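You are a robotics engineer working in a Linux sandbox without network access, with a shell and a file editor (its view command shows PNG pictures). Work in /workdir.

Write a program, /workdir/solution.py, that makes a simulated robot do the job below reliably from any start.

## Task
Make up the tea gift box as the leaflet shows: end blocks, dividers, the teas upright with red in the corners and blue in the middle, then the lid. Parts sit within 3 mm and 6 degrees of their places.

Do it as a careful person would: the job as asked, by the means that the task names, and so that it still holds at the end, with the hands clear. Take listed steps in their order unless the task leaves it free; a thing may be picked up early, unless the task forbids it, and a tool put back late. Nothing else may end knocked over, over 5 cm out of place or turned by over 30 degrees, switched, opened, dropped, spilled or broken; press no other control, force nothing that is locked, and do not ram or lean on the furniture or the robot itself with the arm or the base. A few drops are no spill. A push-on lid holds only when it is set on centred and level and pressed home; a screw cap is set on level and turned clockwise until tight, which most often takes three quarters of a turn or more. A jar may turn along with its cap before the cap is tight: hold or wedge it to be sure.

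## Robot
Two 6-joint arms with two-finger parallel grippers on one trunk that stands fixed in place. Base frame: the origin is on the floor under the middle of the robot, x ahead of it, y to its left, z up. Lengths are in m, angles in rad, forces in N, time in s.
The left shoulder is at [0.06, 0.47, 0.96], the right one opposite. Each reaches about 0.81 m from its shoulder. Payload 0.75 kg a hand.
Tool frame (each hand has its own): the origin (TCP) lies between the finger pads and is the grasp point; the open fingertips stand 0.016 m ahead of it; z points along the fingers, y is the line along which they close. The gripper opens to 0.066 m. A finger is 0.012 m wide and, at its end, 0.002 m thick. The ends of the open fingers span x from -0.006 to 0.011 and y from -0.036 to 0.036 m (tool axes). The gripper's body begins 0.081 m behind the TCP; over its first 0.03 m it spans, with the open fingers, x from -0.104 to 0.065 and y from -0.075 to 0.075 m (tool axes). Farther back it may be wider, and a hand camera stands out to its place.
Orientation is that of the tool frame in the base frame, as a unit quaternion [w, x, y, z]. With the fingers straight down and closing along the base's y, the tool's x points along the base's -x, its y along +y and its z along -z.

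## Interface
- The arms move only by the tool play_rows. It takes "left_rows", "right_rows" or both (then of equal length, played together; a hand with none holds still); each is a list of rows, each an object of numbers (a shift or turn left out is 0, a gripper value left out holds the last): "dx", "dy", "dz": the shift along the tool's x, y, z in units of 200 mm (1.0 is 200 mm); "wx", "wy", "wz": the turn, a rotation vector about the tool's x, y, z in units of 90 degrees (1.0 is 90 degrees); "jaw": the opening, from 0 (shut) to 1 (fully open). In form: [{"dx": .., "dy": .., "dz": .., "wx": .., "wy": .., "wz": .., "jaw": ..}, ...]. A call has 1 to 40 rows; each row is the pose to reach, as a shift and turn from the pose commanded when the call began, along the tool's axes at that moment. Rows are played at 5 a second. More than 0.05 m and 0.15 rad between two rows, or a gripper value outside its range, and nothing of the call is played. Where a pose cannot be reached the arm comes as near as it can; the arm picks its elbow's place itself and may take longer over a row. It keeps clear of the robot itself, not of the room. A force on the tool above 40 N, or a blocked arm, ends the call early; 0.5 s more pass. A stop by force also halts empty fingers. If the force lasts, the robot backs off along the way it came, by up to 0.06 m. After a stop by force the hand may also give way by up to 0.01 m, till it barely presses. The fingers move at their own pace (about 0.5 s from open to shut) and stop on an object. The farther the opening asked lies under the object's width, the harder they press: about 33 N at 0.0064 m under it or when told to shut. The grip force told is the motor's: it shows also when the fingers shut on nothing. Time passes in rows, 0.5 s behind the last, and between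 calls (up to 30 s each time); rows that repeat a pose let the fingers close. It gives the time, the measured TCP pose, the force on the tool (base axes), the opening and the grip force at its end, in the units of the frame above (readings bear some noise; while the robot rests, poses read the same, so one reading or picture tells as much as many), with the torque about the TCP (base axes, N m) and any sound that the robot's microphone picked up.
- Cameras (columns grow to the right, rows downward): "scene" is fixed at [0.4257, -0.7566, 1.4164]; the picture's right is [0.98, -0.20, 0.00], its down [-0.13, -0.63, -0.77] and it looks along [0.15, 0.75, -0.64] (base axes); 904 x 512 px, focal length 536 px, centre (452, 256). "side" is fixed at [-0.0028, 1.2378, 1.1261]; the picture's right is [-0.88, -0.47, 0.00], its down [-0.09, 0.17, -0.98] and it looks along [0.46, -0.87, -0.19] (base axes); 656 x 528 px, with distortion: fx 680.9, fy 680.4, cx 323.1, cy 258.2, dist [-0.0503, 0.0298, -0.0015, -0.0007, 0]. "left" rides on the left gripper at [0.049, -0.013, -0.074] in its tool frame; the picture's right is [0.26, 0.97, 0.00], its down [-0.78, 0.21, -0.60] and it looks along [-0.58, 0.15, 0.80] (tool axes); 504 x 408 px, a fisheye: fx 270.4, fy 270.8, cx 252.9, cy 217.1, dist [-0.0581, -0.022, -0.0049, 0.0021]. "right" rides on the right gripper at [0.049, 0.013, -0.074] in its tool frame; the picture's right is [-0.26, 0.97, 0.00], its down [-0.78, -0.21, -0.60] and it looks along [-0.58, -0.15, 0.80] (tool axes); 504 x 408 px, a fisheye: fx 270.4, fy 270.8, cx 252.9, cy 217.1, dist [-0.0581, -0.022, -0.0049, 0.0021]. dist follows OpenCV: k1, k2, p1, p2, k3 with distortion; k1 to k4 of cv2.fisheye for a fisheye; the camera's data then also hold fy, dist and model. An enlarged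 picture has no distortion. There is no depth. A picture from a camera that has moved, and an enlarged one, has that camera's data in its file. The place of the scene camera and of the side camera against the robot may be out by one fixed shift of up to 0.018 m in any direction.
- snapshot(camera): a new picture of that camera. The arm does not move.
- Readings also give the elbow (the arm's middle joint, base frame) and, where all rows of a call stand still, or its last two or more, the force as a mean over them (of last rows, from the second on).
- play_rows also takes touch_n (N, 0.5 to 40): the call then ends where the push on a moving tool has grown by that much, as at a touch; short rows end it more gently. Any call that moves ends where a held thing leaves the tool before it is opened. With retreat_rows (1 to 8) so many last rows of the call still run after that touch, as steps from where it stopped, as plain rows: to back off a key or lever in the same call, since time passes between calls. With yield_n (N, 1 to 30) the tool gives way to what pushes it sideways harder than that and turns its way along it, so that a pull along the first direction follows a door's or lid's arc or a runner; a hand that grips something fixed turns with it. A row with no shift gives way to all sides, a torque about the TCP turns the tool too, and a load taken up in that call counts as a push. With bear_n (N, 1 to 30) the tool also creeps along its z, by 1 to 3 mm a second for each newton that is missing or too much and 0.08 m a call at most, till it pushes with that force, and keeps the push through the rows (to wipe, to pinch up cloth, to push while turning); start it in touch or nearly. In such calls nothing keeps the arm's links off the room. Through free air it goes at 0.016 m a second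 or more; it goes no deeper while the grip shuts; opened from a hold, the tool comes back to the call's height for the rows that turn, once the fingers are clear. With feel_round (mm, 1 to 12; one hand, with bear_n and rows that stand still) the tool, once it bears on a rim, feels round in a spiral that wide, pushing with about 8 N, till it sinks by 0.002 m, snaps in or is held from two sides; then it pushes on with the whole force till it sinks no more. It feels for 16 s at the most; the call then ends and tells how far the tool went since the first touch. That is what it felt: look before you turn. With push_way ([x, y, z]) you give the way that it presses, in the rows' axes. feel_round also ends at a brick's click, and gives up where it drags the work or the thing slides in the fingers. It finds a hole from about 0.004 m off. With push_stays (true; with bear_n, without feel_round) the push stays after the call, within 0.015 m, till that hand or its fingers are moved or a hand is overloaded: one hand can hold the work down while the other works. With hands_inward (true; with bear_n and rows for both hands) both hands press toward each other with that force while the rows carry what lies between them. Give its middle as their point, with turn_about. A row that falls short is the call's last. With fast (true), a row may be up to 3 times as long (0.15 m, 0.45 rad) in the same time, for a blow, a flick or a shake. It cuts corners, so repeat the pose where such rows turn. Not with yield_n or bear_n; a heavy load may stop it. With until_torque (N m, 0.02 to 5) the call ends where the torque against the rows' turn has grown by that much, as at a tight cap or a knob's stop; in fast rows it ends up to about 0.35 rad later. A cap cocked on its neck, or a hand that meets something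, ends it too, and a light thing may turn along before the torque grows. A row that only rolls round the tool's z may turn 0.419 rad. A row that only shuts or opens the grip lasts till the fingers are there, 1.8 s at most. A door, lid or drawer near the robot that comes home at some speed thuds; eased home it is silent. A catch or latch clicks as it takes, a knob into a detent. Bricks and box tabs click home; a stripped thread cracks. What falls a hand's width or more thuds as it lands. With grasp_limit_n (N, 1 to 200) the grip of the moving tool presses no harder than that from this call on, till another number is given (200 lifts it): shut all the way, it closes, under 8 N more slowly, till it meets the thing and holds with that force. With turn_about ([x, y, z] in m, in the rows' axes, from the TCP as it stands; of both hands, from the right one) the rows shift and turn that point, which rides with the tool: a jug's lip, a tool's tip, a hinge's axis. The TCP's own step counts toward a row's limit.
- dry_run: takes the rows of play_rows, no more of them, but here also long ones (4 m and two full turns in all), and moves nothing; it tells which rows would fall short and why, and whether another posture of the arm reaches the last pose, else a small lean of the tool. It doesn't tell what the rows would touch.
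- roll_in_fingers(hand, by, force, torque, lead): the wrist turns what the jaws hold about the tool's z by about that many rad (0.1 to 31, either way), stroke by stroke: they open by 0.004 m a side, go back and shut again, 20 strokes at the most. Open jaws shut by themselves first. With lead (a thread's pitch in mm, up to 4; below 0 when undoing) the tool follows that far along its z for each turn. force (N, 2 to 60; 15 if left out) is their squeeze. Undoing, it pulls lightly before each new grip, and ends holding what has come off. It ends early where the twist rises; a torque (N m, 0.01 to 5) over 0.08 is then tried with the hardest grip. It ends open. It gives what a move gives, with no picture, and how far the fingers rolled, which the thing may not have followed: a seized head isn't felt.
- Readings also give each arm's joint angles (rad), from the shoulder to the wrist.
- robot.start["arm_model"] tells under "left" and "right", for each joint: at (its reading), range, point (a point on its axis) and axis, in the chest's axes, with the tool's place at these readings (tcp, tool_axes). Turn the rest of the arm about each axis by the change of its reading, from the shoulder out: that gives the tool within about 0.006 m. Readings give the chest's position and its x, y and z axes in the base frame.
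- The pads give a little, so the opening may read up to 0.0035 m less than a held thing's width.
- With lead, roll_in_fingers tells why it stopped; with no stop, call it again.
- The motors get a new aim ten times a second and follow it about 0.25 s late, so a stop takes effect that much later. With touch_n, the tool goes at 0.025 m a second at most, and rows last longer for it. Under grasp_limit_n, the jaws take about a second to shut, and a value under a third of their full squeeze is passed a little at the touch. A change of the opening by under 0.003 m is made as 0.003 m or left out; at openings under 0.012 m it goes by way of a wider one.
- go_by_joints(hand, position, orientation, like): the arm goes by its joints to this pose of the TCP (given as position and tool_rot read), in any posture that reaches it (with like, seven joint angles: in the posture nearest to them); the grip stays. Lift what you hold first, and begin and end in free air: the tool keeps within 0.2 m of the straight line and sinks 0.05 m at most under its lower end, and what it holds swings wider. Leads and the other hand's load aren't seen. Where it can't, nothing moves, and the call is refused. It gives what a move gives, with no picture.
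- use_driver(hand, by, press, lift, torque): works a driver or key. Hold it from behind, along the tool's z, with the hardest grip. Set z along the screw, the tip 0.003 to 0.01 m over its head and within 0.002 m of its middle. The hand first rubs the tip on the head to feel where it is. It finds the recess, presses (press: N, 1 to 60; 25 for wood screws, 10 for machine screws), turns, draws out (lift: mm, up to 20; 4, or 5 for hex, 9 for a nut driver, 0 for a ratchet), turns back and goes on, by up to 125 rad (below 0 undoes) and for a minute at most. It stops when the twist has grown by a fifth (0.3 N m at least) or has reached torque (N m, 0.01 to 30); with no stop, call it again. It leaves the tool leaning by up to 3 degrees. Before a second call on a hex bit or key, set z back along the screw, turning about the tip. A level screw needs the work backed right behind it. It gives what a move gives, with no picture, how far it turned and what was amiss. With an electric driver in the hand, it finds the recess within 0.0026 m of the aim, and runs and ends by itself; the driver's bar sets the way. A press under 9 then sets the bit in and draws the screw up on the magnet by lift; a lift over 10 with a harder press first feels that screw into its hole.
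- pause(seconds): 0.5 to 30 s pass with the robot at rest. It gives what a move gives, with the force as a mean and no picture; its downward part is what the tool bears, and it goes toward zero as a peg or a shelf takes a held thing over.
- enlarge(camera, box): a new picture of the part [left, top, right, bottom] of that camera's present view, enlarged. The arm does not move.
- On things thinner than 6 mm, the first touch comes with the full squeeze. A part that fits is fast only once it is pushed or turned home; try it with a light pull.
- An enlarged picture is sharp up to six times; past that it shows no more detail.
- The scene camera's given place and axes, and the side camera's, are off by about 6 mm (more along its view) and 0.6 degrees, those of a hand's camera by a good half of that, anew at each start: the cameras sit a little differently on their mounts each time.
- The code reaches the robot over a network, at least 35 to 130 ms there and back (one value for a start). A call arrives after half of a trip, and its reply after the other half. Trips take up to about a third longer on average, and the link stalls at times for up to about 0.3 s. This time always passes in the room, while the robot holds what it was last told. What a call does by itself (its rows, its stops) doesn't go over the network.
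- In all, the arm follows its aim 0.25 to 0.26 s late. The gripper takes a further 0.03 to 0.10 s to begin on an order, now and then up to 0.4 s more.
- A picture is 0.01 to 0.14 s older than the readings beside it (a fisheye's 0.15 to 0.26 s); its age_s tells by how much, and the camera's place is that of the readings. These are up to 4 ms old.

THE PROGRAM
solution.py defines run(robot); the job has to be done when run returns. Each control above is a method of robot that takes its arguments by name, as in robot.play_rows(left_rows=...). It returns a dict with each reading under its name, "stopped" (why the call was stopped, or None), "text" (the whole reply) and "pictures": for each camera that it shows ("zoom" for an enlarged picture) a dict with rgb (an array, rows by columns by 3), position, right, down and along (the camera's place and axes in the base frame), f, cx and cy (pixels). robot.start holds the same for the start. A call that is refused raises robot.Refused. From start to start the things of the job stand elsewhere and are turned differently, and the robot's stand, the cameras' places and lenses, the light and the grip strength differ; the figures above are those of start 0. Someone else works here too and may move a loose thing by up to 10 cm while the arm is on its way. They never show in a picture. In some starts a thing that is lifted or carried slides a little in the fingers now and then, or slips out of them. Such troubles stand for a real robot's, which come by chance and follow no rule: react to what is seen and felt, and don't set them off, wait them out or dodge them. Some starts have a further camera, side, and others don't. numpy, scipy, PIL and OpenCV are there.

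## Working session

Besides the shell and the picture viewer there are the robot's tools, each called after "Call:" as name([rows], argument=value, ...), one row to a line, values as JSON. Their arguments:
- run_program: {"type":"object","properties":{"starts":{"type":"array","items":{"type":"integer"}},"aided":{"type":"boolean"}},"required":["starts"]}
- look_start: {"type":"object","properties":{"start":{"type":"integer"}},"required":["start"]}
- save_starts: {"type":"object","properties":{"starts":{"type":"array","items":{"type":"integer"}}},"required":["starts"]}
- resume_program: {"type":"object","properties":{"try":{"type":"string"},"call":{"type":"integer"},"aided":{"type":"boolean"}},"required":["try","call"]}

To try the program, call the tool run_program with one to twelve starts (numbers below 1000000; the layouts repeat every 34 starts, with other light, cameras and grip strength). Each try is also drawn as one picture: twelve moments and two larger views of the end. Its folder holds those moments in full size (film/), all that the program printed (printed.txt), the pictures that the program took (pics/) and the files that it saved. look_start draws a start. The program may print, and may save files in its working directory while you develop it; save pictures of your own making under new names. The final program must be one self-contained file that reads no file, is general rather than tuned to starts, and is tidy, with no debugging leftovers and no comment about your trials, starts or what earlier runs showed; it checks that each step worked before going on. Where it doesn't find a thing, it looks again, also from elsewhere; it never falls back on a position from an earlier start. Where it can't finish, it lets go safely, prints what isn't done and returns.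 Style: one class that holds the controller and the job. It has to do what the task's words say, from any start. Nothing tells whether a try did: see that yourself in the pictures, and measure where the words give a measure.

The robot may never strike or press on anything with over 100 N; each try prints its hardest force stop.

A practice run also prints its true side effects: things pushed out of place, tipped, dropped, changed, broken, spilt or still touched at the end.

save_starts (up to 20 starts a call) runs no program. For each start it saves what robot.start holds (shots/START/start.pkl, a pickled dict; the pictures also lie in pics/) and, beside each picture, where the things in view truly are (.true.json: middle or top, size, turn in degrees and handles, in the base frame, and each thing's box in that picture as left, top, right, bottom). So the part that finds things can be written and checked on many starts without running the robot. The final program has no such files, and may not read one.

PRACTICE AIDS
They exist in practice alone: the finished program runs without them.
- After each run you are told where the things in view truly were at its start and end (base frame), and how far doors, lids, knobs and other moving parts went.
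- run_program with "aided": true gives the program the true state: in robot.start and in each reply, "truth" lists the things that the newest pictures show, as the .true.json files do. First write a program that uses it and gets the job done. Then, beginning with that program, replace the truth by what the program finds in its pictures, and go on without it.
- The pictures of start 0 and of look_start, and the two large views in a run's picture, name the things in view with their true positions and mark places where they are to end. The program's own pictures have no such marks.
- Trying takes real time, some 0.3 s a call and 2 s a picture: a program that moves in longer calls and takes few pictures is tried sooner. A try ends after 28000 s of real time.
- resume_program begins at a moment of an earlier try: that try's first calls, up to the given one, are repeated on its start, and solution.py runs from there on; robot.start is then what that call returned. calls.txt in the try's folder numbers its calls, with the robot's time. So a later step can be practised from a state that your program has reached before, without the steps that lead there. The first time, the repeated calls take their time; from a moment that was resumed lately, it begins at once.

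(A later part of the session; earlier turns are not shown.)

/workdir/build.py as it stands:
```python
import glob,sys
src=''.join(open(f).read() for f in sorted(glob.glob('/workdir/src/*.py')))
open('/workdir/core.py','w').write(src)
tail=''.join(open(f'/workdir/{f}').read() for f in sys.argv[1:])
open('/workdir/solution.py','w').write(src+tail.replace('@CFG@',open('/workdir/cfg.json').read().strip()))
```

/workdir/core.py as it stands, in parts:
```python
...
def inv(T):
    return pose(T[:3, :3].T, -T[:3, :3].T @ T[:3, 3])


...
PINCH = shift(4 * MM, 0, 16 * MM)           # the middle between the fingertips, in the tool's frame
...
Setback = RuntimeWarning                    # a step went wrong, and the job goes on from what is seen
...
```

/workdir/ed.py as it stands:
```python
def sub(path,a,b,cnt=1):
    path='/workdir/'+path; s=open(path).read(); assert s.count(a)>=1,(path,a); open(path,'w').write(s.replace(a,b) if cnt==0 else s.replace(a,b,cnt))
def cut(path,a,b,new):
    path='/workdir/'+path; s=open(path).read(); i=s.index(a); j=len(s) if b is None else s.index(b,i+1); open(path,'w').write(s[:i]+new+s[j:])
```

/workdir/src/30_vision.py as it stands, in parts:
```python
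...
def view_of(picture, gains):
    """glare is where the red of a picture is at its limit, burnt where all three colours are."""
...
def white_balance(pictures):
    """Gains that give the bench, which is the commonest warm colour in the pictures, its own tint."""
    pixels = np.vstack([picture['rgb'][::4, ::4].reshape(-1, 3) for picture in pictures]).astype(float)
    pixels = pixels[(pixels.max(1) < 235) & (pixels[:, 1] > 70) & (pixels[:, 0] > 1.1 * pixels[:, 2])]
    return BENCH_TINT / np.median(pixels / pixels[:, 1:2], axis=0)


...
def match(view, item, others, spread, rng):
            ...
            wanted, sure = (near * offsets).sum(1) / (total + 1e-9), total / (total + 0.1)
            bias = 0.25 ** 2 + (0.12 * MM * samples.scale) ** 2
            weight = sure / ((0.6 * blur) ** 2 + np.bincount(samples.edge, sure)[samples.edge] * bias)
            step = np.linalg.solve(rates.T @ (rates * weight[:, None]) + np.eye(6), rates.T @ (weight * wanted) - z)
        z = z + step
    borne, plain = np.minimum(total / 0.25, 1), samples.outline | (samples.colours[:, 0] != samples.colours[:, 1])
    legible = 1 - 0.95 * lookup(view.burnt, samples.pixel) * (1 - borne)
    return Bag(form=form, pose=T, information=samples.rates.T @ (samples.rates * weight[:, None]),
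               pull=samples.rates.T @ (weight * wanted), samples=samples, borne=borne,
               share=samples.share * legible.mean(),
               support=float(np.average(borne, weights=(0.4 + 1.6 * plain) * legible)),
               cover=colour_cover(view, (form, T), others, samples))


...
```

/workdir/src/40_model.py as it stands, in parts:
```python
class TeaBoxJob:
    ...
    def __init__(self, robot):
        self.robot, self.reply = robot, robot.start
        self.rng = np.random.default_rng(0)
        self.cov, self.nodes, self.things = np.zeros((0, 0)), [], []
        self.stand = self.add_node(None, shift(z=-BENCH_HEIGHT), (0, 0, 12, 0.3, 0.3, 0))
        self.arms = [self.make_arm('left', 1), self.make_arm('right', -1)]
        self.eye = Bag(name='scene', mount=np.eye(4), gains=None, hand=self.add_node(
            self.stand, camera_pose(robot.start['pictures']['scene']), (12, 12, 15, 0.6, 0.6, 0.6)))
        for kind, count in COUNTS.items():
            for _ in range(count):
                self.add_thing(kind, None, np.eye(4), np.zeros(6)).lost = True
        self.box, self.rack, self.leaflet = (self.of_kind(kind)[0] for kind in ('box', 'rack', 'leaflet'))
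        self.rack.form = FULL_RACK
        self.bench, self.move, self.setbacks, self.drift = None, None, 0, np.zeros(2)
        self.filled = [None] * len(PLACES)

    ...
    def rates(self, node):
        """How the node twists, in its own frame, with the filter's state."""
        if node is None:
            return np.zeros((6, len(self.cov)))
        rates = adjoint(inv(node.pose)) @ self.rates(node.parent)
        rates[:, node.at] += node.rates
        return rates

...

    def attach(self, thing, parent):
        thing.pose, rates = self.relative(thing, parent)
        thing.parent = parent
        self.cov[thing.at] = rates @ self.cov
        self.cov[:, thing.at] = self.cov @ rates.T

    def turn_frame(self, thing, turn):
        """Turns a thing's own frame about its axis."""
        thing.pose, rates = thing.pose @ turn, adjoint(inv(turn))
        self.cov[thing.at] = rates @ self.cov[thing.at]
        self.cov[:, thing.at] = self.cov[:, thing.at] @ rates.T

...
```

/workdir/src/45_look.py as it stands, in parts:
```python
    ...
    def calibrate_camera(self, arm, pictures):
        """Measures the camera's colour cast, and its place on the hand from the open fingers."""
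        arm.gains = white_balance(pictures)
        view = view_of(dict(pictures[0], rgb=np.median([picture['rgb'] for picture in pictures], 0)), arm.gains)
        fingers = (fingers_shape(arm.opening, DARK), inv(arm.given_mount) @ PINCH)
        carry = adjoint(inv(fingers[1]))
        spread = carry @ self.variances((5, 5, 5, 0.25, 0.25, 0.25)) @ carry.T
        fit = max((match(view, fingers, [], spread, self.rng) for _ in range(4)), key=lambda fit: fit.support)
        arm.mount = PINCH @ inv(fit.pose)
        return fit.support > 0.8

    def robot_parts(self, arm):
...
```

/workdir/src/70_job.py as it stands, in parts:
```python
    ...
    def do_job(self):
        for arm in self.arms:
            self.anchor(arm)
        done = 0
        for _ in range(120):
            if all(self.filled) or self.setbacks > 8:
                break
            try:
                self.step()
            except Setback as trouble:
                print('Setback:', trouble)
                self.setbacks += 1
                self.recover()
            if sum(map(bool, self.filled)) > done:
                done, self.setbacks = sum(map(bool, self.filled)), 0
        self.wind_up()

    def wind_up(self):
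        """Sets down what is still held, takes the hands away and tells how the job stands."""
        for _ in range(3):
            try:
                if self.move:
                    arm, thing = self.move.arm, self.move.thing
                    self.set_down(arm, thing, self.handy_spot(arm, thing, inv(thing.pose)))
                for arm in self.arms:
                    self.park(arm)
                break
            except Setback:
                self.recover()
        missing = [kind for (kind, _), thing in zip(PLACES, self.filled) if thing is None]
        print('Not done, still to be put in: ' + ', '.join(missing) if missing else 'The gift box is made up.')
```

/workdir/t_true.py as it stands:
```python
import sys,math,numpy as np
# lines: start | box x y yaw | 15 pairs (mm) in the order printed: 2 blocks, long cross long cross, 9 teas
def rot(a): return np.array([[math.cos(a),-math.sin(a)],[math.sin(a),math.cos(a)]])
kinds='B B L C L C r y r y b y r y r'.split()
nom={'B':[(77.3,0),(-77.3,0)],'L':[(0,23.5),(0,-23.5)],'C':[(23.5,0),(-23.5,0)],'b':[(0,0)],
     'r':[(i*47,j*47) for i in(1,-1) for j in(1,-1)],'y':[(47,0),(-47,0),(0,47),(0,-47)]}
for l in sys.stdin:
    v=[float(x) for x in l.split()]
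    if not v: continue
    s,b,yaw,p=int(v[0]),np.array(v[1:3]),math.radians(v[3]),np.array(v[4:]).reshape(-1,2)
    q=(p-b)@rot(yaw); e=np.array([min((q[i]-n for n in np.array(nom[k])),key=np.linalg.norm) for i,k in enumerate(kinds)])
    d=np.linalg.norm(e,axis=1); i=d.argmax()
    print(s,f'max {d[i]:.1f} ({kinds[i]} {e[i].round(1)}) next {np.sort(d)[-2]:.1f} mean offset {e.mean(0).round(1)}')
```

```bash
cd /workdir && cp -r src old/src_035b && python - <<'E'
from ed import *
cut('src/40_model.py','    def attach(self','    def turn_frame','')
sub('src/30_vision.py',"""pull=samples.rates.T @ (weight * wanted), samples=samples, borne=borne,
               share=samples.share * legible.mean(),""","""pull=samples.rates.T @ (weight * wanted), share=samples.share * legible.mean(),""")
sub('src/45_look.py',"""        arm.gains = white_balance(pictures)
        view = view_of(dict(pictures[0], rgb=np.median([picture['rgb'] for picture in pictures], 0)), arm.gains)
""","""        gains = white_balance(pictures)
        view = view_of(dict(pictures[0], rgb=np.median([picture['rgb'] for picture in pictures], 0)), gains)
""")
sub('src/45_look.py',"""        arm.mount = PINCH @ inv(fit.pose)
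        return fit.support > 0.8
""","""        if fit.support < 0.8 - 0.1 * self.setbacks:
            raise Setback(f'the {arm.name} camera does not make out its fingers')
        arm.gains, arm.mount = gains, PINCH @ inv(fit.pose)
""")
sub('src/40_model.py',"""        self.robot, self.reply = robot, robot.start
""","""        self.robot, self.reply = robot, robot.start
        self.troubles = (Setback, robot.Refused, ValueError)    # the last: a fit or a plan has no solution
""")
sub('src/70_job.py',"except Setback as trouble:","except self.troubles as trouble:")
sub('src/70_job.py',"            except Setback:\n","            except self.troubles:\n")
E
python build.py && python t_unused.py; diff -r old/src_035b src; grep -il "left the\|slip" runs/*/log.txt runs/*/printed.txt | head -20
```

```text
meth __init__
long []
diff -r old/src_035b/30_vision.py src/30_vision.py
244,245c244
<                pull=samples.rates.T @ (weight * wanted), samples=samples, borne=borne,
<                share=samples.share * legible.mean(),
---
>                pull=samples.rates.T @ (weight * wanted), share=samples.share * legible.mean(),
diff -r old/src_035b/40_model.py src/40_model.py
9a10
>         self.troubles = (Setback, robot.Refused, ValueError)    # the last: a fit or a plan has no solution
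81,86d81
< 
<     def attach(self, thing, parent):
<         thing.pose, rates = self.relative(thing, parent)
<         thing.parent = parent
<         self.cov[thing.at] = rates @ self.cov
<         self.cov[:, thing.at] = self.cov @ rates.T
diff -r old/src_035b/45_look.py src/45_look.py
37,38c37,38
<         arm.gains = white_balance(pictures)
<         view = view_of(dict(pictures[0], rgb=np.median([picture['rgb'] for picture in pictures], 0)), arm.gains)
---
>         gains = white_balance(pictures)
>         view = view_of(dict(pictures[0], rgb=np.median([picture['rgb'] for picture in pictures], 0)), gains)
43,44c43,45
<         arm.mount = PINCH @ inv(fit.pose)
<         return fit.support > 0.8
---
>         if fit.support < 0.8 - 0.1 * self.setbacks:
>             raise Setback(f'the {arm.name} camera does not make out its fingers')
>         arm.gains, arm.mount = gains, PINCH @ inv(fit.pose)
diff -r old/src_035b/70_job.py src/70_job.py
99c99
<             except Setback as trouble:
---
>             except self.troubles as trouble:
117c117
<             except Setback:
---
>             except self.troubles:
runs/022_start40/log.txt
runs/023_start55/log.txt
runs/026_start62/log.txt
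runs/026_start68/log.txt
runs/031_start89/log.txt
runs/031_start90/log.txt
runs/033_start104/log.txt
runs/033_start105/log.txt
runs/023_start55/printed.txt
runs/026_start62/printed.txt
runs/026_start68/printed.txt
runs/031_start89/printed.txt
runs/031_start90/printed.txt
runs/033_start104/printed.txt
runs/033_start105/printed.txt
```

```bash
cd /workdir && grep -H "Setback" runs/0[23]*/printed.txt | sed 's/.*Setback: *//' | sed 's/[0-9.]\+/N/g' | cut -c1-90 | sort | uniq -c | sort -rn | head -30; cat runs/035_start115/printed.txt | head
```

```text
     19 a pose is beyond the left arm
     16 no way is found to move the yellow
     12 the cross does not go in
     11 a yellow is not found
     10 the yellow has moved
     10 the block is not seen where it should be
      9 no way is found to move the long
      8 the red does not go in
      7 the red is not seen where it should be
      7 the lid does not go in
      7 a pose is beyond the right arm
      6 toppled on purpose
      6 a block is not found
      5 the long is not seen where it should be
      5 stopped in row N (right hand): the held thing left the tool; the commanded pose is now the
      4 the box is not seen where it should be
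      4 it is not seen which way round the rack stands
      3 the yellow is not seen where it should be
      3 the red has moved
      3 the box has moved
      3 the blue is not seen where it should be
      3 the blue does not go in
      3 stopped in row N (left hand): the held thing left the tool; the commanded pose is now the 
      2 the long does not go in
      2 the fingers did not shut on the blue
      2 the blue has moved
      1 the fingers did not shut on the red
      1 the fingers did not shut on the block
      1 the block does not lie in its place
      1 a red is not found
The gift box is made up.
```

```bash
cd /workdir && for r in 022_start40 023_start55 026_start62 026_start68 031_start89 031_start90 033_start104 033_start105; do echo "== $r"; grep -n -i "left the" runs/$r/log.txt | cut -c1-70 | head -3; n=$(grep -n -i "left the" runs/$r/log.txt | head -1 | cut -d: -f1); head -$n runs/$r/log.txt | grep -E "MOVE|PICK|HELD" | tail -1 | cut -c1-110; tail -1 runs/$r/printed.txt | cut -c1-120; done
```

```text
== 022_start40
187:#154 t=0 STOPPED stopped in row 4 (right hand): the held thing lef
#147 t=225 MOVE red right place None cost 3.7 tilt 7 [ 0.37 -0.03]
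== 023_start55
97:#76 t=0 STOPPED stopped in row 4 (right hand): the held thing left 
99:#77 t=132 SETBACK stopped in row 4 (right hand): the held thing lef
#69 t=122 MOVE block right place None cost 10.2 tilt 21 [ 0.63 -0.1 ]
The gift box is made up.
== 026_start62
544:#463 t=0 STOPPED stopped in row 4 (right hand): the held thing lef
546:#464 t=625 SETBACK stopped in row 4 (right hand): the held thing l
#453 t=604 MOVE yellow right place 9 cost 2.5 tilt 35 [ 0.6  -0.12]
The gift box is made up.
== 026_start68
915:#770 t=0 STOPPED stopped in row 7 (left hand): the held thing left
917:#771 t=823 SETBACK stopped in row 7 (left hand): the held thing le
#751 t=794 MOVE lid left place 15 cost 3.4 tilt 35 [0.64 0.42]
The gift box is made up.
== 031_start89
597:#634 t=0 STOPPED stopped in row 4 (left hand): the held thing left
599:#635 t=768 SETBACK stopped in row 4 (left hand): the held thing le
#622 t=744 MOVE yellow left place None cost 9.9 tilt 49 [0.63 0.02]
Not done, still to be put in: yellow, blue, red, red, red, red, lid
== 031_start90
193:#202 t=0 STOPPED stopped in row 2 (left hand): the held thing left
195:#203 t=244 SETBACK stopped in row 2 (left hand): the held thing le
#191 t=231 MOVE block left place 0 cost 0.4 tilt 7 [0.37 0.19]
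Not done, still to be put in: block, long, long, cross, cross, yellow, yellow, yellow, yellow, blue, red, red, red, red,
== 033_start104
636:#680 t=0 STOPPED stopped in row 29 (right hand): the held thing le
638:#681 t=792 SETBACK stopped in row 29 (right hand): the held thing 
#665 t=770 MOVE blue right place None cost 18.3 tilt 51 [ 0.77 -0.3 ]
The gift box is made up.
== 033_start105
669:#722 t=0 STOPPED stopped in row 11 (right hand): the held thing le
671:#723 t=779 SETBACK stopped in row 11 (right hand): the held thing 
727:#786 t=0 STOPPED stopped in row 3 (right hand): the held thing lef
#710 t=762 MOVE red right place 11 cost 1.3 tilt 7 [ 0.45 -0.47]
The gift box is made up.
```

Call:
run_program(starts=[121,122])

```text
start 121: the program ran to its end; ended at 1114 s after 1086 calls; force stops 0; side effects: none; picture: runs/036_start121/film.png
truly, at the start (base frame, m): tea gift box middle [0.59, 0.019, 0.76], turned 69.0 degrees; grooved end block middle [0.382, 0.103, 0.768], turned 75.0 degrees; grooved end block middle [0.533, -0.17, 0.768], turned -60.0 degrees; long divider middle [0.288, 0.253, 0.768], turned -92.0 degrees; cross divider middle [0.32, 0.251, 0.768], turned -92.0 degrees; long divider middle [0.352, 0.25, 0.768], turned -92.0 degrees; cross divider middle [0.384, 0.249, 0.768], turned -92.0 degrees; little tea carton middle [0.641, -0.169, 0.766], turned 48.0 degrees; tea tube middle [0.432, -0.021, 0.766], turned 145.0 degrees; little tea carton middle [0.325, -0.267, 0.766], turned -80.0 degrees; tea tube middle [0.414, -0.118, 0.766], turned 124.0 degrees; little tea carton middle [0.397, -0.317, 0.766], turned 85.0 degrees; tea tube middle [0.317, -0.038, 0.766], turned 21.0 degrees; little tea carton middle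 [0.326, -0.398, 0.766], turned 44.0 degrees; tea tube middle [0.486, -0.387, 0.766], turned -163.0 degrees; little tea carton middle [0.347, -0.531, 0.766], turned -40.0 degrees
truly, at the end (base frame, m): tea gift box middle [0.367, -0.067, 0.76], turned -179.0 degrees; grooved end block middle [0.29, -0.069, 0.772], turned -179.0 degrees; grooved end block middle [0.445, -0.065, 0.772], turned 1.0 degrees; long divider middle [0.368, -0.043, 0.762], turned 1.0 degrees; cross divider middle [0.391, -0.066, 0.762], turned -88.0 degrees; long divider middle [0.369, -0.09, 0.762], turned 1.0 degrees; cross divider middle [0.344, -0.067, 0.762], turned -89.0 degrees; little tea carton middle [0.322, -0.116, 0.77], turned -179.0 degrees; tea tube middle [0.32, -0.069, 0.77], turned 107.0 degrees; little tea carton middle [0.415, -0.114, 0.77], turned -89.0 degrees; tea tube middle [0.366, -0.019, 0.77], turned 132.0 degrees; little tea carton middle [0.367, -0.068, 0.77], turned -179.0 degrees; tea tube middle [0.415, -0.066, 0.77], turned -1.0 degrees; little tea carton middle [0.413, -0.018, 0.77], turned 1.0 degrees; tea tube middle [0.369, -0.114, 0.77], turned -139.0 degrees; little tea carton middle [0.317, -0.021, 0.77], turned 1.0 degrees
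Setback: the yellow is not seen where it should be
The gift box is made up.

start 122: the program ran to its end; ended at 847 s after 869 calls; force stops 0; side effects: none; picture: runs/036_start122/film.png
truly, at the start (base frame, m): tea gift box middle [0.378, -0.144, 0.76], turned -87.0 degrees; grooved end block middle [0.515, -0.288, 0.768], turned 78.0 degrees; grooved end block middle [0.556, -0.667, 0.768], turned -44.0 degrees; long divider middle [0.301, 0.058, 0.768], turned -83.0 degrees; cross divider middle [0.332, 0.062, 0.768], turned -83.0 degrees; long divider middle [0.364, 0.066, 0.768], turned -83.0 degrees; cross divider middle [0.396, 0.07, 0.768], turned -83.0 degrees; little tea carton middle [0.532, -0.382, 0.766], turned -114.0 degrees; tea tube middle [0.349, -0.528, 0.766], turned 85.0 degrees; little tea carton middle [0.54, -0.202, 0.766], turned -19.0 degrees; tea tube middle [0.439, -0.605, 0.766], turned -16.0 degrees; little tea carton middle [0.602, -0.543, 0.766], turned -122.0 degrees; tea tube middle [0.61, -0.2, 0.766], turned -89.0 degrees; little tea carton middle [0.409, -0.417, 0.766], turned -57.0 degrees; tea tube middle [0.482, -0.529, 0.766], turned 2.0 degrees; little tea carton middle [0.325, -0.401, 0.766], turned 126.0 degrees
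truly, at the end (base frame, m): tea gift box middle [0.384, -0.137, 0.76], turned -88.0 degrees; grooved end block middle [0.382, -0.06, 0.772], turned 92.0 degrees; grooved end block middle [0.388, -0.214, 0.772], turned -88.0 degrees; long divider middle [0.362, -0.137, 0.762], turned -88.0 degrees; cross divider middle [0.384, -0.113, 0.762], turned -178.0 degrees; long divider middle [0.409, -0.135, 0.762], turned -88.0 degrees; cross divider middle [0.386, -0.16, 0.762], turned -178.0 degrees; little tea carton middle [0.34, -0.187, 0.77], turned 2.0 degrees; tea tube middle [0.431, -0.134, 0.77], turned 139.0 degrees; little tea carton middle [0.43, -0.087, 0.77], turned 2.0 degrees; tea tube middle [0.337, -0.137, 0.77], turned 47.0 degrees; little tea carton middle [0.385, -0.135, 0.77], turned -88.0 degrees; tea tube middle [0.383, -0.089, 0.77], turned -35.0 degrees; little tea carton middle [0.433, -0.184, 0.77], turned 2.0 degrees; tea tube middle [0.386, -0.184, 0.77], turned 79.0 degrees; little tea carton middle [0.336, -0.091, 0.77], turned -178.0 degrees
Setback: the blue does not go in
The gift box is made up.
```

```bash
cd /workdir && cp solution.py old/solution_036.py && rm -rf old/src_036 && cp -r src old/src_036 && python t_true.py <<E
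121 367 -67 -179 290 -69 445 -65 368 -43 391 -66 369 -90 344 -67 322 -116 320 -69 415 -114 366 -19 367 -68 415 -66 413 -18 369 -114 317 -21
122 384 -137 -88 382 -60 388 -214 362 -137 384 -113 409 -135 386 -160 340 -187 431 -134 430 -87 337 -137 385 -135 383 -89 433 -184 386 -184 336 -91
E
cut -c1-200 runs/031_start90/printed.txt; sed -n 191,215p runs/031_start90/log.txt | cut -c1-170
```

```text
121 max 2.2 (r [2.2 0.1]) next 1.7 mean offset [-0.4  0. ]
122 max 2.2 (b [-2.   1.1]) next 1.9 mean offset [-0.5  0.8]
Setback: the block does not lie in its place
Setback: the fingers did not shut on the block
Setback: stopped in row 2 (left hand): the held thing left the tool; the commanded pose is now the measured one
Setback: a block is not found
Setback: a block is not found
Setback: a block is not found
Setback: a block is not found
Setback: a block is not found
Setback: a block is not found
Not done, still to be put in: block, long, long, cross, cross, yellow, yellow, yellow, yellow, blue, red, red, red, red, lid
#200 t=240    move l 1 L0.6 miss [-0.17 -0.07  0.52] F [1.5, -1.6, 4.3] 
#201 t=242    jaws l 0 -> 13.9 27.1
#202 t=0 STOPPED stopped in row 2 (left hand): the held thing left the tool; the commanded pose is now the measured one
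#203 t=244    move l 3 L0.35 miss [  0.55  -2.26 -26.29] F [5.5, -4.2, -0.5] 
#203 t=244 SETBACK stopped in row 2 (left hand): the held thing left the tool; the commanded pose is now the measured one
#206 t=248    jaws l 66 -> 66.1 0.2
#206 t=248 STEP 1
#206 t=248 NOTE survey left 1 ['block']
#207 t=253    move l 20 L0.2 miss [-0.83  0.39  0.93] F [1.3, -0.7, -6.0] 
#210 t=258    move l 15 L0.2 miss [-1.02 -0.89 -0.15] F [8.7, 5.3, 2.9] 
#210 t=258    look l box(0.66,0.8,14)** rac(0.93,1.0,6) lid(1.00,0.8,13) lon(1.00,1.0,6) lon(0.91,1.0,6) blo(0.95,0.9,10) cro(1.00,1.0,5) cro(0.94,1.0,5) red(0.99,1.6,10)
#210 t=258 NOTE survey left 4 ['block']
#211 t=263    move l 16 L0.2 miss [ 0.55 -0.19 -1.  ] F [-9.4, 8.9, -8.7] 
#214 t=266    move l 6 L0.2 miss [ 1.35 -1.44 -3.85] F [3.7, -2.7, 4.6] 
#217 t=269    move l 7 L0.2 miss [-0.92  0.86 -0.18] F [2.3, -0.7, -6.4] 
#220 t=271    move l 5 L0.2 miss [ 0.9  -0.08 -0.14] F [12.0, -1.7, 4.8] 
#223 t=275    move l 10 L0.2 miss [-1.18  0.52  0.29] F [10.0, 5.2, 3.8] 
#223 t=275    look l box(0.70,0.8,14)** rac(0.99,1.0,3) lid(0.99,0.8,8) lon(0.94,1.0,1) blo(0.99,0.9,12) lon(0.95,1.0,4) cro(0.96,1.0,3) cro(0.98,1.0,3) red(1.00,1.6,10) 
#223 t=275    look l box(0.91,0.9,3) lid(1.00,0.9,6) blo(0.95,0.9,12) yel(1.00,1.0,6) 
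#223 t=275    look l lid(0.99,0.9,20) 
#223 t=275    look l rac(1.00,1.0,7) lid(0.91,0.8,22) lon(1.00,1.0,5) box(0.89,0.8,7) lon(0.98,1.0,5) cro(1.00,1.0,4) cro(0.90,1.0,6) blo(0.99,1.0,3)* 
#223 t=275 NOTE survey right 5 ['block']
#224 t=283    move r 16 L0.2 miss [ 0.19  0.6  -1.46] F [-9.1, -10.4, -5.7] 
#227 t=286    move r 7 L0.2 miss [ 1.01 -0.55  0.54] F [1.7, 0.4, -7.9] 
#230 t=289    move r 6 L0.2 miss [ 0.85 -1.44  0.2 ] F [-14.3, -6.5, -5.7] 
```

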